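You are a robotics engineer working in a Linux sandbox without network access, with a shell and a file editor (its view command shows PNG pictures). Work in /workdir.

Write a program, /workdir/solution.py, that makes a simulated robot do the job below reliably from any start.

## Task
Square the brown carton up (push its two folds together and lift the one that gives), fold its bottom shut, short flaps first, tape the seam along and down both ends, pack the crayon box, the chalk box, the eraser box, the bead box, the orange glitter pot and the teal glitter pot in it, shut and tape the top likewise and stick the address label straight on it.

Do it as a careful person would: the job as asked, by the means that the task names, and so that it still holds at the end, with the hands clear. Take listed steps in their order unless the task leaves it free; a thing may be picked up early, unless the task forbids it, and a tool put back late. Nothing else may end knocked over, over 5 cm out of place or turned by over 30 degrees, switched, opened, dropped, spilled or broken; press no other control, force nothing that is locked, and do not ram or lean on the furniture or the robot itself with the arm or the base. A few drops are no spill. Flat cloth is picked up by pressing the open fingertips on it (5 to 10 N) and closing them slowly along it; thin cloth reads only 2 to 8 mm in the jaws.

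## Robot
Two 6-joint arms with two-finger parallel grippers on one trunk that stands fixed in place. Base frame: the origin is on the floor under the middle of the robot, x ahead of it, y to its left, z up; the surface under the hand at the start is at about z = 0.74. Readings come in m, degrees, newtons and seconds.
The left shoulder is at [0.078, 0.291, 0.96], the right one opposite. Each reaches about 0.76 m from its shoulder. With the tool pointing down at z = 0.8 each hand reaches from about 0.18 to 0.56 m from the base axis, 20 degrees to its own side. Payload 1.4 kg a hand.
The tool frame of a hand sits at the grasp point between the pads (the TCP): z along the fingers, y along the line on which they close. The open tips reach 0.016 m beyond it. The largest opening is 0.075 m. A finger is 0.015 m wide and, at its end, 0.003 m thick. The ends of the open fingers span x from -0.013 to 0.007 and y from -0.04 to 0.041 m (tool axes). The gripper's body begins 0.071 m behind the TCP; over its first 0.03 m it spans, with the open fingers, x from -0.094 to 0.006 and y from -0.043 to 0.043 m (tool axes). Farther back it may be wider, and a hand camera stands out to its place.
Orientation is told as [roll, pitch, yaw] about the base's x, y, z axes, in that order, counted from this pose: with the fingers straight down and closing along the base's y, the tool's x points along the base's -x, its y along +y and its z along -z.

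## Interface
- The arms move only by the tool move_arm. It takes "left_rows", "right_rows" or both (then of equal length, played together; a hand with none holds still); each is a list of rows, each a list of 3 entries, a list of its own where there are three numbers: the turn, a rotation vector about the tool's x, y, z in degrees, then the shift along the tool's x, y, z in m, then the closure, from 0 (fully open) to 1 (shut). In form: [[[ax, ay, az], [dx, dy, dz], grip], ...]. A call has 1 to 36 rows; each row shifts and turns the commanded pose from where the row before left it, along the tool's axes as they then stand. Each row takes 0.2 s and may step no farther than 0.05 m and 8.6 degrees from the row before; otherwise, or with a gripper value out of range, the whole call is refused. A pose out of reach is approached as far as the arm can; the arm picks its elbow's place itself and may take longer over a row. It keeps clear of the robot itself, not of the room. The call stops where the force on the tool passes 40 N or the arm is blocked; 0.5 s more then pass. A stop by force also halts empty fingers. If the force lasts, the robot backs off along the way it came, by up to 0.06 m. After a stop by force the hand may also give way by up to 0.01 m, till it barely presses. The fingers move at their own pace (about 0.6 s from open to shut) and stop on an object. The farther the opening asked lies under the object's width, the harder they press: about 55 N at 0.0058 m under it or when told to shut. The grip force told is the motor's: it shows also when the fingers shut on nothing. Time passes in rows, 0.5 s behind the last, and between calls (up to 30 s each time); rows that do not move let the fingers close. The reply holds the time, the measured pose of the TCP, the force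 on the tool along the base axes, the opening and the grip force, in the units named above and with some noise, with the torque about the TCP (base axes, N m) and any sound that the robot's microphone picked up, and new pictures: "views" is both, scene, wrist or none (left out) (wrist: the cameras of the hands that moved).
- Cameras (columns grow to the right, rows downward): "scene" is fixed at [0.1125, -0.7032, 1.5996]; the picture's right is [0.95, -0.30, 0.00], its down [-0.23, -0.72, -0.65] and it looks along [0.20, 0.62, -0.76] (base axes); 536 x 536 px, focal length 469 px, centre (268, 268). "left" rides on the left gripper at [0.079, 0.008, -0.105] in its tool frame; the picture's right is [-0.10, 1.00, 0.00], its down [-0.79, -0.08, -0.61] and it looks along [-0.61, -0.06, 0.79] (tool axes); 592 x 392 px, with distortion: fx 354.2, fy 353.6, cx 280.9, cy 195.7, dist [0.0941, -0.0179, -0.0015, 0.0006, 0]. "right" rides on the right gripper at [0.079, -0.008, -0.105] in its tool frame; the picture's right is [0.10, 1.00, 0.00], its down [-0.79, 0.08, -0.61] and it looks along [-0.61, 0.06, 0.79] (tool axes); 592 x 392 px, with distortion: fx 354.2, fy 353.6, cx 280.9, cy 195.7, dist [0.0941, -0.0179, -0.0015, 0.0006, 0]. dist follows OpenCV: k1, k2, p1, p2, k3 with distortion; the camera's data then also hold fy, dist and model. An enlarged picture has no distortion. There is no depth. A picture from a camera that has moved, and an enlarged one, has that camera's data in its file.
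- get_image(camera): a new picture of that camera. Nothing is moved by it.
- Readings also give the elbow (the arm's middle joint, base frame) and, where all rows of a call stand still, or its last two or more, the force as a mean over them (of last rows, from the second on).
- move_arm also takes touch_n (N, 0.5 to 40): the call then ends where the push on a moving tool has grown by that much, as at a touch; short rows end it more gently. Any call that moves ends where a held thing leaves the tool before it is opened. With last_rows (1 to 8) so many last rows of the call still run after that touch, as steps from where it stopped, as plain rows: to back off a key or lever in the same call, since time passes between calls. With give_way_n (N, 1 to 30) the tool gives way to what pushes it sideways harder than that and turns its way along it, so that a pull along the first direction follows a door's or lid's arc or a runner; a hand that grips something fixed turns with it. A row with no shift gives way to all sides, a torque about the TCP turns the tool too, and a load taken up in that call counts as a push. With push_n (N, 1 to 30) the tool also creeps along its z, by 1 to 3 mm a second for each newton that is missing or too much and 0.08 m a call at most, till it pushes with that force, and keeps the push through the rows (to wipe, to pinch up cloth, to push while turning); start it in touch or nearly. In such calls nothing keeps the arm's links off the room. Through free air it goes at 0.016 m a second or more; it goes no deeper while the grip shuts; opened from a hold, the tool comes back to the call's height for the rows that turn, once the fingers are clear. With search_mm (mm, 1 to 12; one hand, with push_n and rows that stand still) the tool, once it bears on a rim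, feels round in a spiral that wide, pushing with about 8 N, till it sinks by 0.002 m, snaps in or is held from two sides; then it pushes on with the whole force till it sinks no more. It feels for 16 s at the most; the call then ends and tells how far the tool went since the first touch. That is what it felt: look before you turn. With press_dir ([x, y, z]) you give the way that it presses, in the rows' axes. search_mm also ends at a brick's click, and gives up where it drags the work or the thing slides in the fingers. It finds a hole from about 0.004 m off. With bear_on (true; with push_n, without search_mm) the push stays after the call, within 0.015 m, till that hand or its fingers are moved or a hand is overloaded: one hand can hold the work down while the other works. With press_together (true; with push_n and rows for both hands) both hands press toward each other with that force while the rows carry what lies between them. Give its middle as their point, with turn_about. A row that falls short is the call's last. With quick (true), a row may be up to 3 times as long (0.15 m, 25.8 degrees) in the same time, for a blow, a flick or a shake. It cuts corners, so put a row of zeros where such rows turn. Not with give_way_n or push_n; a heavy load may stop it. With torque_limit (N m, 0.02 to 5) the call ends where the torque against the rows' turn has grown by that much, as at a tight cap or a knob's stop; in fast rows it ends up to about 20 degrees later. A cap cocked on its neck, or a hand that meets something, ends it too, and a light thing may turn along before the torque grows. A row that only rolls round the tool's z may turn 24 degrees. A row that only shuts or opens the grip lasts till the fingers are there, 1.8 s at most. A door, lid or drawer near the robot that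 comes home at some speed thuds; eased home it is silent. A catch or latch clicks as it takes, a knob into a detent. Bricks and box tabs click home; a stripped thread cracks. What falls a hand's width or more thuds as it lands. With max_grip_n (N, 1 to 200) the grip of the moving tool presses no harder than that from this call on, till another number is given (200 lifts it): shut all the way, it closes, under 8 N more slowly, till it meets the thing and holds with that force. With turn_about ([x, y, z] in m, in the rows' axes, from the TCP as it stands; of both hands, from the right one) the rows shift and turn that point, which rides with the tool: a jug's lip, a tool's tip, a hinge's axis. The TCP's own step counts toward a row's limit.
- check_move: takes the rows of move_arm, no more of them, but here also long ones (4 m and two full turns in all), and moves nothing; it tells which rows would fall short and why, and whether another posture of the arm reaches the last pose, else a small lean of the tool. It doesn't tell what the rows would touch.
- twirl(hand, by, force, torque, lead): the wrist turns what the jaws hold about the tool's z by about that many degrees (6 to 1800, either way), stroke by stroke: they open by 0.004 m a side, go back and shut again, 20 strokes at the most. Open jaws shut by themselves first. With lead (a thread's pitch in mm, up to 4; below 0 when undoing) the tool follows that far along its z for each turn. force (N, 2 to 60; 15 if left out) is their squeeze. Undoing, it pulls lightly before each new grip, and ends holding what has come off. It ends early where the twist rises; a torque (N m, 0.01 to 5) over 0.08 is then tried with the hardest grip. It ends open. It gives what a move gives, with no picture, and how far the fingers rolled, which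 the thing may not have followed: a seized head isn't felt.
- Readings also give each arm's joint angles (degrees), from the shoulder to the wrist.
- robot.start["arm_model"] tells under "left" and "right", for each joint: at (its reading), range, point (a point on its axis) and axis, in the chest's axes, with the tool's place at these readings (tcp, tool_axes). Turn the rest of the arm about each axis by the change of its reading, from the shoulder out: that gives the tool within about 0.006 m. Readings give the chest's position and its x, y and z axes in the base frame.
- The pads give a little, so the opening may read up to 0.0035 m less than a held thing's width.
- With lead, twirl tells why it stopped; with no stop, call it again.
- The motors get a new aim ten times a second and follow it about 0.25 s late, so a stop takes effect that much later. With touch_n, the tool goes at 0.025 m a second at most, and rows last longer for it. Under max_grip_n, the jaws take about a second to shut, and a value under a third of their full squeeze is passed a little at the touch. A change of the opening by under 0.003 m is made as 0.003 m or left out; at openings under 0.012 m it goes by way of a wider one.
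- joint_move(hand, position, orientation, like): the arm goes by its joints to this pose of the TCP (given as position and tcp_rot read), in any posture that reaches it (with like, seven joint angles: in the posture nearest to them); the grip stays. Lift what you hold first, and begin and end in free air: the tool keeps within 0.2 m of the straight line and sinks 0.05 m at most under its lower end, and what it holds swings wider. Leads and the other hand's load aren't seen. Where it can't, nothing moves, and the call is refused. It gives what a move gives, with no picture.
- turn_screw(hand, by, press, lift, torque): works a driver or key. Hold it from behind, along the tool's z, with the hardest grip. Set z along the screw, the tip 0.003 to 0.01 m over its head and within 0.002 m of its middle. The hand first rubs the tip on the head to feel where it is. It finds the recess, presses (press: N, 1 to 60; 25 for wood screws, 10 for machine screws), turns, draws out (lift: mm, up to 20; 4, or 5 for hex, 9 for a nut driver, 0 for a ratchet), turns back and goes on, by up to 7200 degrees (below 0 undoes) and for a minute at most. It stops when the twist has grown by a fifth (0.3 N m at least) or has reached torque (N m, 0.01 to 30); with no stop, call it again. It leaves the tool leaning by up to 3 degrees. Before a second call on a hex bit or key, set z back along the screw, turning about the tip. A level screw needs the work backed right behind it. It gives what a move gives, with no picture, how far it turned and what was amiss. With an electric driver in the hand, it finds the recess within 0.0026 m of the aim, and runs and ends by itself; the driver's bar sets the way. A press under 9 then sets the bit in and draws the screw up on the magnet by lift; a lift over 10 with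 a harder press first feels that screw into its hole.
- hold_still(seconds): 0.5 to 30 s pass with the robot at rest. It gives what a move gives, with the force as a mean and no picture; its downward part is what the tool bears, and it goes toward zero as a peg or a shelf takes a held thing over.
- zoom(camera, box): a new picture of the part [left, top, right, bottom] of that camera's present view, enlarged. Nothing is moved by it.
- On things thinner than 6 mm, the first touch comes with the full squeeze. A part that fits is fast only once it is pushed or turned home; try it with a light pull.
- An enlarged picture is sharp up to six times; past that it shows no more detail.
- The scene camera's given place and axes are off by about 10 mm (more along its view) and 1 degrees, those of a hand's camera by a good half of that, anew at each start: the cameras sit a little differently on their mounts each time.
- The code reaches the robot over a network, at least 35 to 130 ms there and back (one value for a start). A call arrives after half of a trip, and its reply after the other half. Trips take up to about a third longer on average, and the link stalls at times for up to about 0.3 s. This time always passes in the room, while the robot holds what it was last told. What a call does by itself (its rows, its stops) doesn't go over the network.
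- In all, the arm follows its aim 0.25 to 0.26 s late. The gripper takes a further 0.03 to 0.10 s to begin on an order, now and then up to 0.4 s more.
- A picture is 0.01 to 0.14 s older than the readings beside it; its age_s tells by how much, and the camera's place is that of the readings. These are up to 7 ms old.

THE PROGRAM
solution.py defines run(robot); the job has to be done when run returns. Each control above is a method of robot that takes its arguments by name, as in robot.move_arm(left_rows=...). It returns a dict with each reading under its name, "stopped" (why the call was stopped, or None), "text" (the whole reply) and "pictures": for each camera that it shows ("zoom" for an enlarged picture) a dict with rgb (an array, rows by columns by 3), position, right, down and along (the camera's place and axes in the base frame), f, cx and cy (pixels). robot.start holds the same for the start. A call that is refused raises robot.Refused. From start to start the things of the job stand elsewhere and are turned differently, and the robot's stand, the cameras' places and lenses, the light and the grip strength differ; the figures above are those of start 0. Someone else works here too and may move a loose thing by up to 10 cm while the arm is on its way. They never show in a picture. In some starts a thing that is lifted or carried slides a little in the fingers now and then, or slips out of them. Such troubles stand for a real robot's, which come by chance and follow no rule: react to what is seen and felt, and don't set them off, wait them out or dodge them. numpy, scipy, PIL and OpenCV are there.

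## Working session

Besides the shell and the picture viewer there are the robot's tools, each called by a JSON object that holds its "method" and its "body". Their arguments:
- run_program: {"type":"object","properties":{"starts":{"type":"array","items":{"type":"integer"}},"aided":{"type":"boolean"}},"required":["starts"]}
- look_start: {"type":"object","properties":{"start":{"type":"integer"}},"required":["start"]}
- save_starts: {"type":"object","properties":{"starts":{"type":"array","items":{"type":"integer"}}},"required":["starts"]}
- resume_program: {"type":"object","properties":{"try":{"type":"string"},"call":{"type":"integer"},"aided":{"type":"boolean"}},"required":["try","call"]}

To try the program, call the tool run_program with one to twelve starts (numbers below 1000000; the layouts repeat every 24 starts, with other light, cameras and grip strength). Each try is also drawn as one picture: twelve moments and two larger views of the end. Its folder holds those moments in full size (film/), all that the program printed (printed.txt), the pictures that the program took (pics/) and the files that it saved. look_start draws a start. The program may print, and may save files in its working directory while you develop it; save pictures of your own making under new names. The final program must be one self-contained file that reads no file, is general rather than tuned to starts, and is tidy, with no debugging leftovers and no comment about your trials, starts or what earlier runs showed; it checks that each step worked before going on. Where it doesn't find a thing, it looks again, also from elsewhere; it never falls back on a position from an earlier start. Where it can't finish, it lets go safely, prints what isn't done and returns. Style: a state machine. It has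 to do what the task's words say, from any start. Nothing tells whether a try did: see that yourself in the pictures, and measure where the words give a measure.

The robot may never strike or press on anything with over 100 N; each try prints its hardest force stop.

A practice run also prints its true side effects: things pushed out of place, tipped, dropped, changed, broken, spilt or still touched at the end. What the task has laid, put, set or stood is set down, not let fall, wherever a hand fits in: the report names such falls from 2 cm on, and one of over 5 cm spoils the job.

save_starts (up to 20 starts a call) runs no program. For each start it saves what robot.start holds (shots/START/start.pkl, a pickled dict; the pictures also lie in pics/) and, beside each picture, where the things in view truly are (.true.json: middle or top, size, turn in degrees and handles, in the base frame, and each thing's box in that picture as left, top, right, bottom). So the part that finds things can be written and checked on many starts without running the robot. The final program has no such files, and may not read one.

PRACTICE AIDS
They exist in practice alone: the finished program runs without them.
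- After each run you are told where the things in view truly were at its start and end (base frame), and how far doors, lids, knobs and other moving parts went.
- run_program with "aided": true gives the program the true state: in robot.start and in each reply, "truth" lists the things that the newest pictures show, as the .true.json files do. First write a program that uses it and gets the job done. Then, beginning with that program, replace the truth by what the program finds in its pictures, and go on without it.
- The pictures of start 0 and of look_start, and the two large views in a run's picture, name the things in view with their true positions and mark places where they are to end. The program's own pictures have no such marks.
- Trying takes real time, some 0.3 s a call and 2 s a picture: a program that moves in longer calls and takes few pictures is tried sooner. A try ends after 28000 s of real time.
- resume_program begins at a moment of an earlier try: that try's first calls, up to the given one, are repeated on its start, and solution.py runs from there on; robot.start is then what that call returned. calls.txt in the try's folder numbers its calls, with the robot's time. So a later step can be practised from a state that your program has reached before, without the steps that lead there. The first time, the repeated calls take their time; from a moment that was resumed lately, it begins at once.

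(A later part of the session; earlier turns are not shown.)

```bash
cd /workdir && wc -l src/*.py && cat src/h_job.py
```

```text
   160 src/a_head.py
   240 src/b_arm.py
   158 src/c_cam.py
   432 src/d_body.py
   172 src/e_flat.py
    71 src/f_carton.py
   215 src/g1_square.py
   241 src/g2_flaps.py
   168 src/g3_tape.py
    32 src/g4_turn.py
   174 src/g5_pack.py
   144 src/g6_label.py
   424 src/g7_see.py
   448 src/h_job.py
  3079 total


# ---------------------------------------------------------------- laying out the work

def work_spot(card, on_table):
    """The carton as it is to stand: in easy reach, well on the table and clear of the card."""
    def cost(carton):
        return abs(carton.pose.p[0] - .47) + 10 * (max(.11 - on_table(carton.pose.p), 0) + max(.04 - gap(carton.hull, [card]), 0))

    return min((standing(x, -.05 - .5 * max(x - .47, 0), -38) for x in np.arange(.43, .531, .005)), key=cost)


def work_zones(carton, beside=.14):
    """What must be free round the carton, for the hands and for the gun."""
    ground = level(*carton.pose.p[:2], TABLE, carton.pose.yaw)
    return [block(ground, (-.2, -.14, 0), (.15, beside, .06)), block(ground, (-.2, -.04, 0), (.22, .04, .06))]


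def squaring_room(body, flat, work):
    squaring = Squaring(body, flat)
    return min(squaring.room, StandingUp(body, "left", LEFT, squaring.lying(60), work._replace(corner=60)).room)


def squaring_spot(body, flat, work):
    """The place nearest to the flat carton where it can be squared and stood up."""
    places = [level(x, y, TABLE, yaw) for x in (.43, .45, .47, .49) for y in (0, .04, .08, .12) for yaw in (-100, -90, -80)]
    places = [place for place in places if gap(moved(FLAT, place), [body.things["card"]]) > .015]
    places.sort(key=lambda place: norm(place.p - flat.p) + .002 * abs(wrap(place.yaw - flat.yaw)))
    rooms = []
    for place in [flat] + places:
        rooms.append(squaring_room(body, place, work))
        if rooms[-1] > (8 if place is flat else 11):
            break
    log("  squaring rooms", ints(rooms))
    return ([flat] + places)[int(np.argmax(rooms))]


# ---------------------------------------------------------------- the job

ANY_CARD = block(BASE, (.6, -.45, .7), (1.2, .4, 1.04))
SQUARE, LABEL_ON, GUN_BACK = "square the carton up", "stick the label on", "put the tape gun back"
SHUT_END = {end: f"fold the {end} shut and tape it" for end in ("bottom", "top")}
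PACK = {name: f"pack the {name}" for name in GOODS}


class Job:
    """The state machine. Each state does one step, checks it and names the next state.

    After trouble the hands let go and draw back, and the state begins again with a new look."""

    TRIES = {"make_room": 16, "place_flat": 14, "square": 8, "stand_up": 10, "true_up": 6, "crease": 8, "centre": 12, "turn": 10, "pack": 8}
    AFTER_TROUBLE = {"square": "stand_up", "true_up": "stand_up", "fold": "review", "tape": "review", "check_tape": "review",
                     "lean": "review", "pack": "centre"}

    def __init__(self, robot):
        self.body = Body(robot)
        self.eyes = Eyes(self.body)
        self.state, self.visits = "find_carton", Counter()
        self.todo = [SQUARE, SHUT_END["bottom"], *PACK.values(), SHUT_END["top"], LABEL_ON]
        self.flat = self.flat_goal = self.outcomes = self.carton = self.work = None
        self.gun_home = self.gun_rest = self.gun_grip = self.in_hand = None

    def step(self):
        self.visits[self.state] += 1
        if self.visits[self.state] > self.TRIES.get(self.state, 5):
            print(f"{self.state}: giving up")
            self.state = "return_gun" if GUN_BACK in self.todo and self.state != "return_gun" else None
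            return
        try:
            self.state = getattr(self, self.state)()
        except Exception as trouble:
            print(f"{self.state}: {trouble}"); log("TROUBLE", self.state, trouble, where(trouble))
            self.state = self.AFTER_TROUBLE.get(self.state, self.state)
            self.recover()

    def recover(self):
        for _ in range(3):
            try:
                return self.let_go()
            except Exception as trouble:
                print(f"letting go: {trouble}"); log("TROUBLE", "let_go", trouble, where(trouble))

    def let_go(self):
        """Put down what is held, stop pressing, and draw the hands back."""
        body = self.body
        if "gun" not in body.things and self.gun_rest is not None and holds_gun(body):
            self.lay_gun(self.gun_rest)
        if self.in_hand and body.left.width > .02:
            self.put_aside()
        self.in_hand = None
        for hand, arm in body.arms.items():
            arm.carry()
            body.move(**{hand: [FREE] + [closure(arm.width + .02)] * 3 * arm.pinching}, max_grip_n=200)
        for hand in HANDS:
            body.leave(hand)
        body.park(*HANDS)

    def done(self, step):
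        if step in self.todo:
            self.todo.remove(step)
            self.visits.clear()

    @property
    def end(self):
        """The end of the carton that is being shut."""
        return "bottom" if SHUT_END["bottom"] in self.todo else "top"

    def see_carton(self, *guesses, **doubt):
        guesses = guesses or [self.carton]
        carton = self.eyes.carton(guesses, **doubt) or self.eyes.carton(guesses, **{**doubt, "spread": .05, "turn": 20})
        if carton is None:
            raise Trouble("the carton is not as expected")
        self.carton = carton
        return carton

    # -------------------------------------------------------------- getting ready

    def find_carton(self):
        body = self.body
        body.move(left=0.0, right=0.0)
        body.things["card"] = ANY_CARD
        self.flat = self.eyes.flat()
        self.eyes.seek("card")
        return "calibrate"

    def calibrate(self):
        body, sightings = self.body, {}
        for hand, arm in body.arms.items():
            sightings[hand] = []
            for pose in calibration_poses(body, hand, self.flat, 11):
                body.travel(hand, pose)
                body.wait(.5)
                camera = body.picture(hand)
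                edges = aligned_on_flat(camera, self.flat)
                if edges is not None:
                    sightings[hand].append(Sighting(arm.q - WIND_UP * arm.strain, camera, edges))
            body.park(hand)
        before, self.flat = self.flat, self.eyes.flat(self.flat)
        camera = body.look(self.flat.p, .28)
        edges = aligned_on_flat(camera, self.flat)
        if not near(before, self.flat, .005, 1.5) or edges is None or min(map(len, sightings.values())) < 6:
            return "calibrate"
        self.flat, misfits = calibrate(body, self.flat, sightings, [Sighting(None, camera, edges)]); log("calibrated", {h: len(s) for h, s in sightings.items()}, np.round(misfits, 1), self.flat.p, self.flat.yaw)
        return "survey"

    def survey(self):
        body, eyes = self.body, self.eyes
        eyes.table = None
        missing = eyes.seek("card", "gun", "feeder", *GOODS)
        if missing:
            raise Trouble("not to be seen: " + ", ".join(missing))
        self.work = work_spot(body.things["card"], eyes.on_table)
        self.flat = eyes.flat(self.flat)
        self.flat_goal = squaring_spot(body, self.flat, self.work); log("  work", self.work.pose.p, "flat", self.flat.p, round(self.flat.yaw), "->", self.flat_goal.p, round(self.flat_goal.yaw))
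        return "shift_gun"

    def zones(self, beside=.14):
        """What must be kept free for the steps to come."""
        zones = work_zones(self.work, beside)
        if SQUARE in self.todo:
            zones += [moved(FLAT, frame) for frame in sliding_way(self.flat, self.flat_goal, FLAT, self.body.things["card"])]
            zones.append(block(self.flat_goal, (-.265, -.09, 0), (.225, .11, .06)))
        return zones

    def fetch_gun(self, grip=None):
        """Take the gun up in this grip, or in the plain one that reaches it."""
        body, eyes = self.body, self.eyes
        for _ in range(4):
            gun = eyes.places["gun"] if "gun" in body.things else eyes.find("gun")
            chosen = grip or plain_grip(body, gun)
            over_gun(body, gun, chosen)
            if eyes.confirm("gun", "right") and take_gun(body, eyes.places["gun"], chosen):
                return chosen
            body.right.carry()
        raise Trouble("the tape gun could not be taken")

    def lay_gun(self, place):
        lay_gun(self.body, place)
        self.eyes.note("gun", place)
        if not self.eyes.confirm("gun", "right"):
            raise Trouble("the tape gun does not lie where it was put")

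    def shift_gun(self):
        """Lay the gun out of the way, and turned so that it can be taken for taping."""
        body, eyes = self.body, self.eyes
        self.gun_grip = self.fetch_gun()
        self.gun_rest = eyes.places["gun"]
        if self.gun_home is None:
            self.gun_home = eyes.places["gun"]
            self.todo.append(GUN_BACK)
        self.gun_rest = gun_rest(body, self.gun_grip, self.zones() + body.surroundings, eyes.on_table)
        self.lay_gun(self.gun_rest)
        body.park("right")
        return "make_room"

    def take(self, name, to_pack):
        """Take up one of the goods; tell whether the jaws hold it."""
        body, eyes = self.body, self.eyes
        grip, _ = best_grip(body, name, eyes.places[name], to_pack)
        low_camera = grip.tilt > (32 if is_round(GOODS[name]) else 46)
        if low_camera:
            body.travel("left", body.lookout("left", eyes.places[name].p, .2), 0)
        else:
            over_good(body, name, eyes.places[name], grip)
        if not eyes.confirm(name, "left"):
            return False
        if low_camera:
            over_good(body, name, eyes.places[name], grip)
        self.in_hand = name
        if not pick(body, name, eyes.places[name], grip):
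            raise Trouble(f"the {name} is not held")
        return True

    def put_aside(self):
        body, good = self.body, GOODS[self.in_hand]
        spots = grid((.27, .18), (.6, .56), .02, TABLE).reshape(-1, 3)
        gaps = np.min([distance_to(zone, spots) for zone in self.zones(.17)] + [self.eyes.on_table(spots)], 0)
        place = set_aside(body, self.in_hand, spots[gaps > good.size[0] / 2 + .025, :2])
        self.eyes.note(self.in_hand, place)
        self.in_hand = None

    def make_room(self):
        """Move the goods that lie in the way of the work."""
        for name in GOODS:
            if name not in self.body.things:
                self.eyes.find(name)
            if gap(self.body.things[name], self.zones(.17)) < .008:
                if self.take(name, False):
                    self.put_aside()
                return "make_room"
        self.body.park("left")
        return "place_flat"

    # -------------------------------------------------------------- opening the carton

    def place_flat(self):
        body = self.body
        self.flat = self.eyes.flat(self.flat)
        if near(self.flat, self.flat_goal, .01, 4) or squaring_room(body, self.flat, self.work) > 8:
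            return "square"
        way = sliding_way(self.flat, self.flat_goal, FLAT, body.things["card"])
        self.flat = slide(body, way, FLAT, FLAT_PRESSES)
        body.things["carton"] = moved(FLAT, self.flat)
        body.park(*HANDS)
        return "place_flat"

    def square(self):
        body = self.body
        squaring = Squaring(body, self.flat)
        width, force = ((.012, 18), (.015, 21), (.009, 21))[(self.visits["square"] - 1) % 3]
        self.outcomes = [squaring.lying(60), squaring.lying(35, -.16), squaring.lying(4, -.18)]
        squaring.reach(width)
        if not near(self.eyes.flat(self.flat), self.flat, .006, 2) or not squaring.pop(force):
            return "place_flat"
        body.things["carton"] = self.outcomes[0]
        squaring.open(); dbg("opened")
        return "stand_up"

    def stand_up(self):
        body = self.body
        body.park("right")
        tube = self.see_carton(*self.outcomes, spread=.025, shear=14)
        if not 15 < tube.corner < 165:
            return "place_flat"
        if tube.pose.R[2, 2] < .5:
            self.carton = self.work._replace(corner=tube.corner)
            self.outcomes = [self.carton, tube, *toppled(self.carton)]
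            max((StandingUp(body, hand, LEFT, tube, self.carton) for hand in HANDS), key=lambda plan: min(plan.room, 3)).stand()
        return "true_up"

    def true_up(self):
        """Bring the tube to its spot and square it, with the far flap leaned in as a brace."""
        carton = self.see_carton(spread=.02, turn=10, shear=12)
        lean_far_flap(self.body, carton, truing_shapes(carton, self.work)); dbg("trued")
        self.carton = self.work.folded([FAR], 25)
        self.body.park("left")
        return "crease"

    def crease(self):
        body, carton = self.body, self.see_carton(shear=10, bend=(6, 15, 6, 6))
        if carton.upper[FAR] < 10 or abs(carton.corner - 90) > 16 or not near(carton.pose, self.work.pose, .03, 10):
            return "true_up"
        if carton.upper[FAR] > 42 and abs(carton.corner - 90) < 9:
            self.done(SQUARE)
            return "centre"
        crease_far_flap(body, carton); dbg("creased")
        self.carton = body.things["carton"] = carton.folded([FAR], 60)._replace(corner=90.0)
        body.park("right")
        return "crease"

    # -------------------------------------------------------------- shutting and taping an end

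    def fold(self):
        folding = Folding(self.body, self.eyes, self.carton._replace(corner=90.0))
        if self.carton.upper[LEFT] < 30:
            folding.short_flaps()
        folding.left_flap()
        self.carton = folding.right_flap()
        return "tape"

    def see_flaps(self):
        """See from all sides how the upper flaps stand; tell whether they are shut."""
        self.carton = self.carton._replace(upper=(70.0, 70.0, 25.0, 45.0))
        carton = self.see_carton(views=3, spread=.025, turn=10, shear=4, bend=(25,) * 4)
        if min(carton.upper[RIGHT:]) > 78:
            self.carton = carton._replace(upper=SHUT)
        return self.carton.upper == SHUT

    def review(self):
        return "check_tape" if self.see_flaps() else "centre"

    def tape(self):
        body = self.body
        if not body.left.force.any():
            self.carton = hold_shut(body, self.eyes, self.carton)
        self.fetch_gun(REVERSED)
        carton = self.see_carton(spread=.008, turn=3, bend=(0, 0, 15, 15))
        if min(carton.upper) < 78:
            raise Trouble("the flaps are not shut")
        carton = self.carton = carton._replace(upper=SHUT)
        taping = Taping(body, carton)
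        taping.begin(); dbg("begun")
        taping.hold_down(carton); dbg("held")
        taping.finish(); dbg("cut")
        self.lay_gun(self.gun_rest)
        body.move(left=[FREE, body.left.aimed.shifted(.04 * Z)])
        body.park(*HANDS)
        return "check_tape"

    def check_tape(self):
        self.carton = self.see_carton(bend=(0,) * 4)._replace(upper=SHUT)
        if self.eyes.tape_missing(self.carton):
            self.see_flaps()
            return "centre"
        end = self.end
        self.done(SHUT_END[end])
        return "turn" if end == "bottom" else "label"

    def turn(self):
        """Tip the carton from its open flaps onto its end, and from there stand it on its bottom."""
        body = self.body
        carton = self.carton = self.eyes.posture(self.carton)
        if carton.pose.R[2, 2] < .5:
            self.carton = standing(*self.work.pose.p[:2], self.work.pose.yaw, lower=SHUT)
            StandingUp(body, "right", FAR, carton, self.carton).stand()
        elif carton.lower == SHUT:
            if not near(carton.pose, self.work.pose, .01, 3.5):
                self.slide_carton(self.work.pose)
            return "centre"
        elif near(carton.pose, self.work.pose, .03, 12):
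            self.carton = postures(carton)[1]
            tip_over(body, carton)
        else:
            self.slide_carton(self.work.pose)
        body.park(*HANDS)
        return "turn"

    def slide_carton(self, goal):
        body, carton = self.body, self.carton
        shape = moved(carton.hull, carton.pose.inverse())
        way = sliding_way(carton.pose, level(*goal.p[:2], carton.pose.p[2], goal.yaw), shape, body.things["card"])
        self.carton = body.things["carton"] = carton._replace(pose=slide(body, way, shape, CARTON_CLAMPS))
        self.see_carton(bend=(6 * (carton.upper != SHUT),) * 4)

    def centre(self):
        if not near(self.carton.pose, self.work.pose, .018, 7):
            self.slide_carton(self.work.pose)
            return "centre"
        if self.end == "top" and set(PACK.values()) & set(self.todo):
            return "pack"
        if self.carton.upper == SHUT:
            return "tape"
        return "lean" if self.carton.upper[FAR] < 10 else "fold"

    def pack(self):
        body = self.body
        name = next(name for name, step in PACK.items() if step in self.todo)
        place = self.eyes.places[name] if name in body.things else self.eyes.find(name)
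        to_pack = best_grip(body, name, place, True)[1] > 6
        if not self.take(name, to_pack):
            return "pack"
        if not to_pack:
            self.put_aside()
            return "pack"
        put_in(body, self.carton, name)
        self.in_hand = None
        if self.eyes.in_carton(name, self.carton) or self.eyes.seek(name):
            self.done(PACK[name])
        self.see_carton(spread=.006, turn=3); inside_view(self)
        return "centre"

    def lean(self):
        self.body.park("left")
        lean_far_flap(self.body, self.carton)
        self.carton = self.carton.folded([FAR], 25)
        self.body.park("right")
        self.see_carton(bend=(6, 15, 6, 6))
        return "centre"

    # -------------------------------------------------------------- the label, and clearing up

    def label(self):
        body, eyes = self.body, self.eyes
        body.travel("right", body.lookout("right", eyes.places["feeder"].shifted(.075 * Z).p, .25))
        if not eyes.confirm("feeder", "right"):
            return "label"
        labelling = Labelling(body, eyes.places["feeder"].shifted(.075 * Z), self.carton)
        labelling.take(); label_view(self, labelling, "taken")
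        labelling.bring(); label_view(self, labelling, "laid")
        for _ in range(3):
            laid = eyes.label(labelling.place, LAYING[2])
            if laid is None:
                raise Trouble("the label is not in the hand")
            if near(laid, labelling.place, .02, 8):
                break
            labelling.correct(laid)
        labelling.stick()
        labelling.smooth()
        body.park(*HANDS); label_view(self, labelling, "smoothed")
        stuck = eyes.label(labelling.place)
        if stuck and near(stuck, labelling.place, .03, 10):
            self.done(LABEL_ON)
        return "return_gun"

    def return_gun(self):
        body, carton = self.body, self.see_carton(bend=(0,) * 4)

        def in_the_way(shift):
            hull = Block(carton.hull.pose.shifted(shift), carton.hull.half)
            room = min(1000 * gun_room(self.gun_home, [hull]), grip_rooms(body, [self.gun_home], [self.gun_grip], [hull])[0] + 4)
            return room < (22 if shift.any() else 10) - 15 * (grip_rooms(body, [self.gun_home], [self.gun_grip])[0] < 18)

        shift = next(y * Y for y in np.arange(0, .3, .01) if y > .28 or not in_the_way(y * Y))
        if shift.any():
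            self.slide_carton(carton.pose.shifted(shift))
            return "return_gun"
        self.fetch_gun(self.gun_grip)
        self.lay_gun(self.gun_home)
        body.park(*HANDS)
        self.done(GUN_BACK)
        return None


def run(robot):
    job = Job(robot)
    while job.state:
        job.step()
    print("Not done: " + "; ".join(job.todo) if job.todo else "The carton is packed, taped and labelled.")
```

```bash
cd /workdir && cat src/d_body.py src/g5_pack.py
```

```text
# ---------------------------------------------------------------- moving and looking

STAND = block(BASE, (-.16, -.44, .5), (.16, .44, .935))
MAST = block(BASE, (-.16, -.05, .8), (-.03, .05, 1.7))
CLUTTER = block(BASE, (.15, -1, .5), (1.2, 1, .80))
PARK = {"left": Pose(vec(.24, .56, .95), rot(Z, 40) @ DOWN), "right": Pose(vec(.13, -.6, .95), rot(Z, -62) @ DOWN)}
TABLE_TOP = block(BASE, (.15, -1, .5), (1.2, 1, TABLE))
HAND_ROOM, ELBOW_ROOM, FREE_AIR = .025, .018, .022
FREE = np.zeros(3)
SIGHT = unit(vec(0, -.15, 1))
ATTITUDES = np.array([pointing(toward, tilt, roll) for toward in range(-120, 121, 20) for tilt in (12, 24, 36, 48, 60, 72)
                      for roll in range(-180, 180, 30)])


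def crowding(rooms, enough=18):
    """The cost of the poses on a way (last axis) that have less than enough room."""
    return (np.maximum(enough - rooms, 0) ** 2).sum(-1)


def smoothest(rooms, costs=0.0):
    """One attitude for each row of rooms, with room in each and little turning between them."""
    turns = np.degrees(np.arccos(np.clip((np.einsum("aij,bij->ab", ATTITUDES, ATTITUDES) - 1) / 2, -1, 1)))
    total, choices = 30 * ATTITUDES[:, 2, 2], []
    for cost in crowding(rooms[:, :, None]) + costs:
        steps = total + .04 * turns ** 2
        choices.append(steps.argmin(1))
        total = steps.min(1) + cost
    chosen = [total.argmin()]
    for choice in choices[:0:-1]:
        chosen.insert(0, choice[chosen[0]])
    log("  attitudes", ints([r[c] for r, c in zip(rooms, chosen)]), ints(100 * ATTITUDES[chosen[0], :, 2]), ints(100 * ATTITUDES[chosen[-1], :, 2]))
    return ATTITUDES[chosen]


class Body:
    """Both arms and the cameras, worked in true coordinates."""

    def __init__(self, robot):
        self.robot = robot
        self.arms = {hand: Arm(hand, robot.start) for hand in HANDS}
        self.left, self.right = self.arms["left"], self.arms["right"]
        self.scene = Camera(robot.start["pictures"]["scene"])
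        self.scene_error = BASE
        self.gains = {name: colour_gains(Camera(picture).rgb) for name, picture in robot.start["pictures"].items()}
        self.things, self.heard = {}, ""
        self.random = np.random.default_rng(1)

    def read(self, reply):
        for arm in self.arms.values():
            arm.read(reply)
        self.heard += "".join(re.findall("heard:.*", reply["text"]))
        return reply

    def other(self, hand):
        return self.right if hand == "left" else self.left

    def play(self, paths, **options):
        """Run rows of (motor angles, grip, force) for one or both hands.

        Each joint is told a little more than wanted, to make up for its friction."""
        count = max(len(path) for path in paths.values())
        commands = {hand: [] for hand in paths}
        for hand, path in paths.items():
            arm = self.arms[hand]
            aim, lead = arm.aim, arm.lead
            for q, grip, force in list(path) + [path[-1]] * (count - len(path)):
                pushed = np.clip(lead + 4 * (q - aim), np.minimum(lead, -FRICTION), np.maximum(lead, FRICTION))
                aim, lead, bias = q, pushed, arm.bias_for(q, force)
                p, R, _, _ = chain(hand, np.clip(aim + lead + bias, LIMITS[:, 0] + .5, LIMITS[:, 1] - .5))
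                commands[hand].append((Pose(p[0], R[0]), grip, aim, lead, bias, force))
        steps, origins = {hand: [] for hand in paths}, []
        for k in range(count):
            spans = {hand: (commands[hand][k - 1][0] if k else self.arms[hand].sent, commands[hand][k][0])
                     for hand in paths}
            parts = int(max(max(norm(b.p - a.p) / .0495, norm(rotvec(a.R.T @ b.R)) / 8.5)
                            for a, b in spans.values())) + 1
            origins += [k] * parts
            for hand, (a, b) in spans.items():
                steps[hand] += [(a.toward(b, (n + 1) / parts),) + commands[hand][k][1:] for n in range(parts)]
        for first in range(0, len(origins), 36):
            stopped = self.send({hand: rows[first:first + 36] for hand, rows in steps.items()}, options)
            if stopped:
                harmless = re.search(r"row (\d+).*(the held thing left|short by 0\.00)", stopped)
                if not harmless or any(self.arms[hand].held and self.arms[hand].width < .01 for hand in paths):
                    raise Trouble(stopped[:100])
                done = origins[min(first + int(harmless[1]), len(origins)) - 1] + ("short" in harmless[2])
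                if done < count:
                    self.play({hand: path[min(done, len(path) - 1):] for hand, path in paths.items()}, **options)
                return

    def send(self, steps, options):
        """One call of the robot; gives the reason if it ended early."""
        arguments = dict(options)
        for hand, rows in steps.items():
            arm = self.arms[hand]
            arguments[hand + "_rows"] = []
            for pose, arm.grip, arm.aim, arm.lead, arm.bias, arm.force in rows:
                step = arm.sent.inverse() @ pose
                arguments[hand + "_rows"].append([rotvec(step.R).tolist(), step.p.tolist(), float(arm.grip)])
                arm.sent = pose
        reply = self.read(self.robot.move_arm(**arguments))
        stopped = reply["stopped"] or next((line for line in reply["text"].splitlines() if "out of reach" in line), None)
        if stopped:
            self.left.astray = self.right.astray = True
            for hand in steps:
                arm = self.arms[hand]
                arm.sent, arm.aim, arm.force = read_pose(reply, hand), arm.q, np.zeros(3)
                arm.lead = arm.bias = np.zeros(6)
        return stopped

    def move(self, left=None, right=None, speed=.15, spin=35, **options):
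        """Take the hands through poses in straight lines, in step with each other.

        An entry is a pose, a grip, a force to press with, or a tuple of these."""
        ways = {hand: way if isinstance(way, list) else [way]
                for hand, way in (("left", left), ("right", right)) if way is not None}
        paths = {hand: [] for hand in ways}
        now = {hand: [self.arms[hand].aimed, self.arms[hand].grip, self.arms[hand].force] for hand in ways}
        for k in range(max(len(way) for way in ways.values())):
            goals = {hand: list(now[hand]) for hand in ways}
            for hand, way in ways.items():
                entry = way[min(k, len(way) - 1)]
                for part in entry if type(entry) is tuple else [entry]:
                    goals[hand][0 if isinstance(part, Pose) else 1 + np.ndim(part)] = part
            rows = int(max(max(norm(goals[hand][0].p - now[hand][0].p) / speed,
                               norm(rotvec(now[hand][0].R.T @ goals[hand][0].R)) / spin,
                               norm(goals[hand][2] - now[hand][2]) / 12)
                           for hand in ways) * 5 - 1e-3) + 1
            for hand, (goal, grip, force) in goals.items():
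                start, _, before = now[hand]
                paths[hand] += [(start.toward(goal, part), grip, before + part * (force - before))
                                for part in np.arange(1, rows + 1) / rows]
            now = goals
        self.play({hand: list(self.arms[hand].in_joints(path)) for hand, path in paths.items()}, **options)

    def settle(self, *hands, within=.0015, tries=3):
        """In free air, work off what friction and load have left of the way."""
        for _ in range(tries):
            paths = {}
            for arm in (self.arms[hand] for hand in hands):
                pose, aimed = arm.pose, arm.aimed
                if norm(pose.p - aimed.p) + .002 * norm(rotvec(pose.R.T @ aimed.R)) > within + .001:
                    short = arm.aim - arm.q + WIND_UP * arm.strain
                    way = np.sign(short)
                    enough = np.maximum(way * arm.lead + np.abs(short), np.minimum(
                        .85 * FRICTION, way * arm.strain + 1.7 * FRICTION))
                    arm.lead = np.where(np.abs(short) > .12, way * np.minimum(enough, 4 + arm.weight), arm.lead)
                    paths[arm.hand] = [(arm.aim, arm.grip, arm.force)] * 2
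            if not paths:
                return
            self.play(paths)

    def bear(self, hand, way, along=vec(1, 1, 1)):
        """Go through (pose, force) steps against something that yields, pressing harder where the hand lags along these axes."""
        more = np.zeros(3)
        for pose, force in way:
            self.move(**{hand: (pose, force + more)}, speed=.06)
            more = more + .7 * along * self.arms[hand].wanting; arms("bear", [hand])
            more *= min(1, 5 / (norm(more) + 1e-9))

    def drag(self, lefts, rights, force):
        """Press a thing on the table with both hands and lead it through poses, pulling harder where they lag."""
        pulls = np.zeros((2, 3))
        for poses in [*zip(lefts, rights), (lefts[-1], rights[-1])]:
            self.move(*((pose, pull - force * Z) for pose, pull in zip(poses, pulls)), speed=.05, spin=20); arms("drag")
            pulls = (pulls + .5 * vec(self.left.wanting, self.right.wanting) * vec(1, 1, 0)).clip(-3, 3)

    def clamp(self, lefts, rights, force):
        """Lead a thing between the two hands' fingertips through poses, as long as it stays between them.

        They press along the line between them as it is at each step, or else the soft arms would skew."""
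        span = norm(lefts[0] @ TIP - rights[0] @ TIP)
        for left, right in zip([lefts[0], *lefts], [rights[0], *rights]):
            axis = unit(self.left.tip - self.right.tip)
            self.move((left, -force * axis), (right, force * axis), speed=.05, spin=20); arms("clamp")
            if norm(self.left.tip - self.right.tip) < span - .022:
                return

    def shut(self, hand, force=200):
        """Close the jaws with at most this force, and wait until they are at rest."""
        for _ in range(4):
            before = self.arms[hand].width
            self.move(**{hand: [1] * 3}, max_grip_n=force)
            if before - self.arms[hand].width < .001:
                return

    def wait(self, seconds):
        self.read(self.robot.hold_still(seconds=seconds))

    def clearance(self, hand, q, obstacles, partner=None, width=None, touched=()):
        """For each row of motor angles, the least distance of the arm and its load from things.

        Only the fingertips may meet what is `touched`; `partner` is the other arm's motor angles."""
        middles, radii = self.arms[hand].balls(q, width)
        gaps = [(distance_to(box, middles) - radii).min(1) for box in obstacles]
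        gaps += [np.delete(distance_to(box, middles) - radii, TIP_BALLS, 1).min(1) + .004 for box in touched]
        slim = np.minimum(radii[4:], .022)
        gaps += [(distance_to(box, middles[:, 4:]) - slim).min(1) for box in (STAND, MAST)]
        own = np.linalg.norm(middles[:, 9:, None] - middles[:, None, :3], axis=-1)
        gaps.append((own - radii[9:, None] - radii[:3]).min((1, 2)) - .04)
        if partner is not None:
            theirs, their_radii = self.other(hand).balls(partner)
            apart = np.linalg.norm(middles[:, :, None] - theirs[0], axis=-1)
            mine, other = (size + ELBOW_ROOM * (np.arange(len(size)) < 6) for size in (radii, their_radii))
            gaps.append((apart - mine[:, None] - other).min((1, 2)) - HAND_ROOM)
        return np.min(gaps, 0)

    def ease(self, hand, poses, obstacles=(), **more):
        """For a stack of poses: the room at each, in degrees or millimetres, whichever is less."""
        q = self.arms[hand].angles(poses)
        room = room_in_joints(q)
        hopeful = room > -5
        if hopeful.any():
            room[hopeful] = np.minimum(room[hopeful], 1000 * self.clearance(hand, q[hopeful], obstacles, **more) + 5)
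        return room

    def easiest(self, hand, ways, obstacles=(), **more):
        """For ways of equally many poses: the least room on each."""
        poses = stack([pose for way in ways for pose in way])
        return self.ease(hand, poses, obstacles, **more).reshape(len(ways), -1).min(1)

    def rooms(self, hand, points, obstacles, touched):
        """The room for shut fingertips at each point (rows) in each attitude; `touched` has a list for each point."""
        return np.array([self.ease(hand, tip_at(point, ATTITUDES), obstacles, width=0, touched=there)
                         for point, there in zip(points, touched)])

    def attitude(self, hand, points, obstacles, touched, partners, upright=30):
        """The tool axes with the most room for shut fingertips at these points, wherever the other arm is."""
        rooms = self.rooms(hand, points, obstacles, touched)
        chosen = np.argsort(-np.min(rooms, 0))[:250]
        rooms = [room[chosen] for room in rooms] + [
            self.ease(hand, tip_at(point, ATTITUDES[chosen]), width=0, partner=q) for q in partners for point in points[1:]]
        best = np.argmin(crowding(np.transpose(rooms)) + upright * ATTITUDES[chosen, 2, 2])
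        log("  attitude", hand, ints(np.array(rooms)[:, best]), ints(100 * ATTITUDES[chosen[best], :, 2]))
        return ATTITUDES[chosen[best]]

    @property
    def outlines(self):
        """What a hand in free air keeps away from."""
        return [CLUTTER, *(getattr(thing, "hull", thing) for thing in self.things.values())]

    @property
    def surroundings(self):
        """All things but the carton."""
        return [thing for name, thing in self.things.items() if name != "carton"]

    @property
    def solids(self):
        """The same in detail, for a hand that is in among it."""
        return [TABLE_TOP, *(part for thing in self.things.values() for part in getattr(thing, "panels", [thing]))]

    def way_out(self, hand, q, width=None):
        """Motor angles of a short straight way from these angles into free air."""
        arm, more = self.arms[hand], dict(partner=self.other(hand).q, width=width)
        if self.clearance(hand, q[None], self.outlines, **more)[0] > FREE_AIR:
            return q[None]
        pose, count = arm.pose_at(q), 1500
        mix, scatter, length = self.random.uniform((0, 0, .015), (1, 1, .2), (count, 3)).T[:, :, None]
        shift = length * unit(mix * Z - (1 - mix) * pose.R[:, 2] + .5 * scatter * self.random.normal(size=(count, 3)))
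        turn = 2.5 * length * scatter * self.random.normal(size=(count, 3))

        def angles(chosen, parts):
            R = Rotation.from_rotvec((turn[chosen, None] * parts[:, None] ** 2).reshape(-1, 3)).as_matrix()
            tips = pose @ TIP + (shift[chosen, None] * parts[:, None]).reshape(-1, 3)
            return arm.angles(tip_at(tips, R @ pose.R))

        least_room = min(3.0, room_in_joints(q))
        ends = angles(np.arange(count), np.ones(1))
        lack = np.maximum(FREE_AIR - self.clearance(hand, ends, self.outlines, **more),
                          .01 * (least_room - room_in_joints(ends))).clip(0)
        cost = length[:, 0] + .1 * np.linalg.norm(turn, axis=1) + 20 * lack
< truncated lines 273-321 >
...ue)
        with suppress(self.robot.Refused):
            reply = self.robot.joint_move(hand=hand, position=arm.sent.p.tolist(), orientation=turn.tolist(), like=arm.joints)
            arm.astray = bool(self.read(reply)["stopped"])

    def travel(self, hand, pose, grip=None, pace=1.0):
        """Go to a pose through free air, round whatever is in the way."""
        arm = self.arms[hand]
        if arm.astray:
            self.regain(hand)
        goal = arm.angles(pose)
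        if room_in_joints(goal) < -3:
            raise Trouble(f"the {hand} arm cannot reach")
        width = None if grip is None else WIDEST * (1 - grip)
        out, into = self.way_out(hand, arm.aim), self.way_out(hand, goal, width)[::-1]
        across = self.route(hand, out[-1], into[0], None if grip is None else max(width, arm.width))
        grip = arm.grip if grip is None else grip
        self.follow(hand, [(out, .45, arm.grip), (np.array(across), pace, grip), (into, .45, grip)])

    def follow(self, hand, legs):
        """Run legs of (stops, pace, grip), straight in the motors' angles from stop to stop."""
        path = []
        for stops, pace, grip in legs:
            if len(stops) < 2:
                continue
            q = np.vstack([np.linspace(a, b, 12, endpoint=False) for a, b in zip(stops, stops[1:])] + [stops[-1]])
            p, R, _, _ = chain(hand, q)
            turns = Rotation.from_matrix(R[:-1].transpose(0, 2, 1) @ R[1:]).magnitude()
            rows = np.max([np.linalg.norm(np.diff(p, axis=0), axis=1) / .042, np.degrees(turns) / 7.5,
                           np.abs(np.diff(q, axis=0)).max(1) / 11], 0) / pace
            rows = np.r_[0, np.cumsum(rows)]
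            times = np.r_[np.linspace(0, rows[-1], int(rows[-1]) + 2)[1:], rows[-1]]
            path += [(vec(*(np.interp(t, rows, joint) for joint in q.T)), grip, FREE) for t in times]
        if path:
            self.play({hand: path})

    def approach(self, hand, pose, grip=None, back=.05):
        """Travel to where a straight run along the fingers leads to the pose."""
        self.travel(hand, drawn_back(pose, back), grip)
        self.settle(hand)

    def park(self, *hands):
        for hand in hands:
            if norm(self.arms[hand].aimed.p - PARK[hand].p) > .03:
                self.travel(hand, PARK[hand])

    def eye(self, hand):
        """The true pose of a hand's camera in the tool's axes."""
        arm = self.arms[hand]
        return Pose(arm.mount.p + arm.errors[16:19], from_rotvec(arm.errors[19:22]) @ arm.mount.R)

    def picture(self, name, box=None):
        """A picture, or an enlarged part of one, in the table's usual colours and with the camera's true pose."""
        if box is None:
            camera = Camera(self.robot.get_image(camera=name)["pictures"][name])
        else:
            camera = Camera(self.robot.zoom(camera=name, box=[int(side) for side in box])["pictures"]["zoom"])
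        self.gains[name] = colour_gains(camera.rgb, self.gains[name])
        if self.gains[name] is not None:
            camera.rgb = camera.rgb * self.gains[name].astype(np.float32)
        camera.pose = self.scene_error @ camera.pose if name == "scene" else self.arms[name].pose @ self.eye(name)
        for arm in self.arms.values():
            middles, radii = arm.balls(arm.q[None])
            camera.hide(middles[0], radii)
        return camera

    def look(self, around, size=.25):
        """The scene camera's picture, enlarged round a point."""
        seen = self.scene.placed(self.scene_error @ self.scene.pose)
        rows, columns = seen.clear.shape
        half = min(seen.f[0] * size / norm(around - seen.pose.p), rows / 2 - 1)
        u, v = np.clip(seen.project(around), half, vec(columns, rows) - half - 1)
        return self.picture("scene", (u - half, v - half, u + half, v + half))

    def overview(self):
        """The scene camera's whole picture at twice its size, pieced together from four."""
        v, u = (side // 2 for side in self.scene.clear.shape)
        pieces = [[self.picture("scene", (left, top, left + u, top + v)) for left in (0, u)] for top in (0, v)]
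        camera = pieces[0][0]
        camera.rgb, camera.clear = (np.vstack([np.hstack([getattr(piece, part) for piece in row]) for row in pieces])
                                    for part in ("rgb", "clear"))
        return camera

    def viewpoint(self, hand, target, distance, R):
        """The tool pose with these axes whose camera has the target over the fingertips."""
        return Pose(target - R @ (self.eye(hand) @ (distance * SIGHT)), R)

    def lookout(self, hand, target, distance, side=Z):
        """The tool pose from which a hand's camera sees a target, from as near to one side as the arm easily gets."""
        arm, poses = self.arms[hand], self.viewpoint(hand, target, distance, ATTITUDES)
        rooms = self.ease(hand, poses, self.outlines, partner=self.other(hand).q)
        best = np.argmin(crowding(rooms[:, None], 28) + 300 * ATTITUDES @ self.eye(hand).R @ SIGHT @ unit(side)
                         + .15 * np.abs(arm.angles(poses) - arm.aim).sum(1))
        return Pose(poses.p[best], poses.R[best])

    def view(self, hand, target, distance=.28, side=Z):
        self.travel(hand, self.lookout(hand, target, distance, side), 0)
        self.wait(.5)
        return self.picture(hand)

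    @property
    def idle(self):
        """The hands that neither hold nor press anything."""
        return [hand for hand, arm in self.arms.items() if arm.held is None and not arm.pinching and not arm.force.any()]

    def unblock(self, points):
        """Park the idle hands that hide some of these points from the scene camera."""
        eye = self.scene.pose.p
        for hand in self.idle:
            middles, radii = self.arms[hand].balls(self.arms[hand].q[None])
            if (np.linalg.norm(np.cross(unit(points - eye)[:, None], middles[0] - eye), axis=-1) < radii).any(1).mean() > .08:
                self.park(hand)


# ---------------------------------------------------------------- packing
#
# The hand with its camera is nearly as long as the carton. It lays the flat boxes in the far half, leaning
# far over and wholly inside, and stands the pots at the near end with its camera outside the near flap.

Good = namedtuple("Good", "size goes_to tilts")
Grip = namedtuple("Grip", "turn along height tilt skew lean")
FLOOR, DIVIDE = -.040, .004
GENTLE = 12
GOODS = {"crayon box": Good(vec(.092, .052, .02), vec(.047, -.027, 0), (34, 46)),
         "chalk box": Good(vec(.084, .044, .024), vec(.051, .031, 0), (34, 46)),
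         "eraser box": Good(vec(.07, .045, .028), vec(.058, -.025, .02), (34, 46)),
         "bead box": Good(vec(.06, .04, .03), vec(.062, .03, .024), (34, 46)),
         "orange glitter pot": Good(vec(.038, .038, .042), vec(-.07, -.027, 0), (-6, 14)),
         "teal glitter pot": Good(vec(.038, .038, .042), vec(-.07, .027, 0), (-6, 14))}


def is_round(good):
    return good.size[0] == good.size[1]


def solid(good, place):
    return block(place, good.size * vec(-.5, -.5, 0), good.size * vec(.5, .5, 1))


def rim(good):
    """Points round the bottom and the top of a thing."""
    if is_round(good):
        return np.array([vec(cos(a) / 2, sin(a) / 2, z) for a in range(0, 360, 45) for z in (0, 1)]) * good.size
    return corners_of(solid(good, BASE))


def gripping(grip):
    """The tool pose of a grip in the thing's frame. Closing jaws take the skew and the lean out of it."""
    return tip_at(rot(Z, grip.turn) @ vec(grip.along, 0, grip.height),
                  rot(Z, grip.turn + grip.skew) @ rot(X, grip.lean) @ pointing(0, grip.tilt))


def section(good, grip):
    """How much of the opening a thing takes up."""
    width = good.size[1] if grip.turn % 180 == 0 else good.size[0]
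    return width / cos(grip.skew) + .015 * abs(sin(grip.skew))


def grips(good, to_pack):
    """All grips on a thing, or only those in which it can be packed."""
    length, _, height = good.size
    if is_round(good):
        return [Grip(turn, 0, .028 if tilt < 30 else .024, tilt, 0, 0)
                for turn in range(0, 360, 10) for tilt in range(0, 29 if to_pack else 57, 4)]
    ends = [length / 2 - .02] + ([] if to_pack else [0, .024 - length / 2])
    options = [Grip(turn, along, height / 2 - .003 + .0003 * abs(lean), tilt, skew, lean)
               for turn in range(0, 360, 180 if to_pack else 90) for along in (ends if turn % 180 == 0 else [0])
               for tilt in range(26 if to_pack else 2, 51, 4) for skew in range(-30, 31, 6) for lean in range(-12, 13, 6)]
    return [grip for grip in options if section(good, grip) < .065]


def best_grip(body, name, place, to_pack):
    """The best grip on a thing where it lies, and the room that it leaves."""
    good = GOODS[name]
    options = grips(good, to_pack)
    around = [part for key, thing in body.things.items() if key != name for part in getattr(thing, "panels", [thing])]
    poses = stack([place @ gripping(grip) for grip in options])
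    rooms = np.min([body.ease("left", poses.shifted(up * Z), around, width=opening(good), touched=[TABLE_TOP])
                    for up in (0, .06)], 0)
    liked = np.mean(good.tilts)
    best = np.argmin(crowding(rooms[:, None], 12) + [
        .5 * abs(grip.tilt - liked) + .03 * grip.skew ** 2 + .15 * grip.lean ** 2 for grip in options])
    log("  grip", name, to_pack, options[best], round(rooms[best]))
    return options[best], rooms[best]


def opening(good):
    return min(good.size[1] + .028, WIDEST)


def over_good(body, name, place, grip):
    good = GOODS[name]
    body.approach("left", (place @ gripping(grip)).shifted(.06 * Z), closure(max(opening(good), section(good, grip) + .02)), 0)


def pick(body, name, place, grip):
    """From above a thing, take it up gently; tell whether the jaws hold it."""
    good, arm = GOODS[name], body.left
    pose = place @ gripping(grip)
    width = section(good, grip._replace(skew=0))
    body.move(left=pose.shifted((good.size[2] - grip.height + .008) * Z), speed=.1)
    body.settle("left")
    body.move(left=pose, speed=.06)
    body.settle("left", tries=1)
    body.shut("left", GENTLE)
    arms("shut", ["left"])
    del body.things[name]
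    grip = grip._replace(skew=0, lean=0, height=grip.height + (arm.tip - pose @ TIP)[2])
    arm.carry(gripping(grip).inverse(), np.c_[rim(good), np.full(len(rim(good)), .002)], .4, good.size[2] / 2 * Z)
    body.move(left=pose.shifted(.06 * Z), speed=.1)
    return abs(arm.width - width) < .006


def release(body, pose):
    arm = body.left
    body.move(left=pose, speed=.05)
    body.settle("left", tries=1)
    arm.carry()
    body.move(left=[closure(arm.width + .014)] * 3, max_grip_n=200)


def set_aside(body, name, places):
    """Put the held thing down at the best of these places, turned so that it can be taken up for packing."""
    good, arm = GOODS[name], body.left
    tool = arm.held.inverse()
    turn = heading(tool.R[:, 1]) - 90
    places = [level(x, y, TABLE, heading((x - .06, y - .3)) + swing - turn) for x, y in places for swing in (-30, 0, 30)]
    again = gripping(Grip(turn, good.size[0] / 2 - .02, good.size[2] / 2, np.mean(good.tilts), 0, 0))
    around = body.solids[1:]
    rooms = np.transpose([body.ease("left", stack([place @ pose for place in places]).shifted(up * Z), around, width=WIDEST)
                          for pose, up in ((tool, 0), (tool, .08), (again, 0))])
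    best = np.argmin(crowding(rooms, 22) + [20 * norm(place.p - arm.tip) for place in places])
    place = places[best]
    log("  aside", place.p, round(place.yaw), ints(rooms[best]))
    body.travel("left", (place @ tool).shifted(.08 * Z))
    body.move(left=(place @ tool).shifted(.015 * Z), speed=.1)
    body.settle("left")
    release(body, place @ tool)
    body.things[name] = solid(good, place)
    body.move(left=arm.aimed.shifted(.07 * Z), speed=.1)
    return place


def way_in(body, carton, good):
    """Tool poses from the held thing's place in the carton up to above the flaps."""
    arm, sides = body.left, carton.walls + carton.flaps_up(None)
    points = arm.held @ rim(good)
    middle = points.mean(0)
    turns = np.array([rot(Z, swing) @ rot(X, lean) @ pointing(0, tilt) for swing in range(-12, 13, 4)
                      for lean in range(-16, 17, 4) for tilt in np.linspace(*good.tilts, 5)])
    lowest = (turns @ (points - middle).T)[:, 2].min(1)
    tilted = np.degrees(np.arccos((turns @ arm.held.R)[:, 2, 2].clip(-1, 1)))
    shifts = vec(*[(x, y, z) for x in np.arange(-.012, .013, .003) for y in (-.006, -.003, 0, .003, .006)
                   for z in (np.arange(0, .03, .004) if is_round(good) else [0])])
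    places = (good.goes_to + FLOOR * Z - lowest[:, None] * Z - turns @ middle)[:, None] + shifts
    poses = Pose(carton.pose @ places.reshape(-1, 3), carton.pose.R @ np.repeat(turns, len(shifts), 0))
    more = dict(obstacles=sides, width=arm.width + .014)
    rooms = body.ease("left", poses, **more)
    across = places[:, :, 1:2] + (turns @ points.T)[:, None, 1]
    over_the_middle = np.maximum(np.sign(good.goes_to[1]) * (DIVIDE - across), 0).max(-1)
    best = np.argmin(crowding(rooms[:, None], 13) + (.08 * tilted[:, None] ** 2 + (1500 * over_the_middle) ** 2
                                                     + np.abs(shifts) @ vec(300, 300, 2500)).ravel())
    way = [Pose(poses.p[best], poses.R[best])]
    log("  in", ints(1000 * carton.pose.local(way[0] @ TIP)), "room", round(rooms[best]), "tilted", round(tilted[best // len(shifts)]), "up", shifts[best % len(shifts)], "over %.0f yaw %.0f" % (1000 * over_the_middle.ravel()[best], wrap(heading((turns[best // len(shifts)] @ arm.held.R)[:, 0]), 180)), ints(100 * turns[best // len(shifts)][:, 2]))
    steps = vec(*[(x / 1000, y / 1000, .024) for x in range(-12, 13, 3) for y in range(-12, 13, 3)] * 2)
    tilts = np.repeat([0, 4], len(steps) // 2)
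    while (way[-1] @ points)[:, 2].min() < carton.hinge(LEFT).p[2] + FLAP + .02:
        ahead = [tip_at(way[-1] @ TIP + part * steps @ carton.pose.R.T, Rotation.from_rotvec(
            -part * tilts[:, None] * carton.pose.R[:, 1], degrees=True).as_matrix() @ way[-1].R) for part in (1, .5, 1.5)]
        rooms = np.min([body.ease("left", poses, **more) for poses in ahead], 0)
        best = np.argmin(crowding(rooms[:, None], 24) + 300 * np.abs(steps).sum(1) + 2 * tilts)
        way.append(Pose(ahead[0].p[best], ahead[0].R[best]))
    return way


def put_in(body, carton, name):
    """Set the held thing down in the carton."""
    way = way_in(body, carton, GOODS[name])
    body.travel("left", way[-1].shifted(.015 * Z))
    body.move(left=way[-1], speed=.08)
    body.settle("left"); dbg("above")
    body.move(left=way[-2:0:-1], speed=.06); dbg("in")
    if body.left.width < .012:
        raise Trouble(f"the {name} has slipped")
    release(body, way[0]); dbg("let go")
    body.move(left=way[1:], speed=.08)
```

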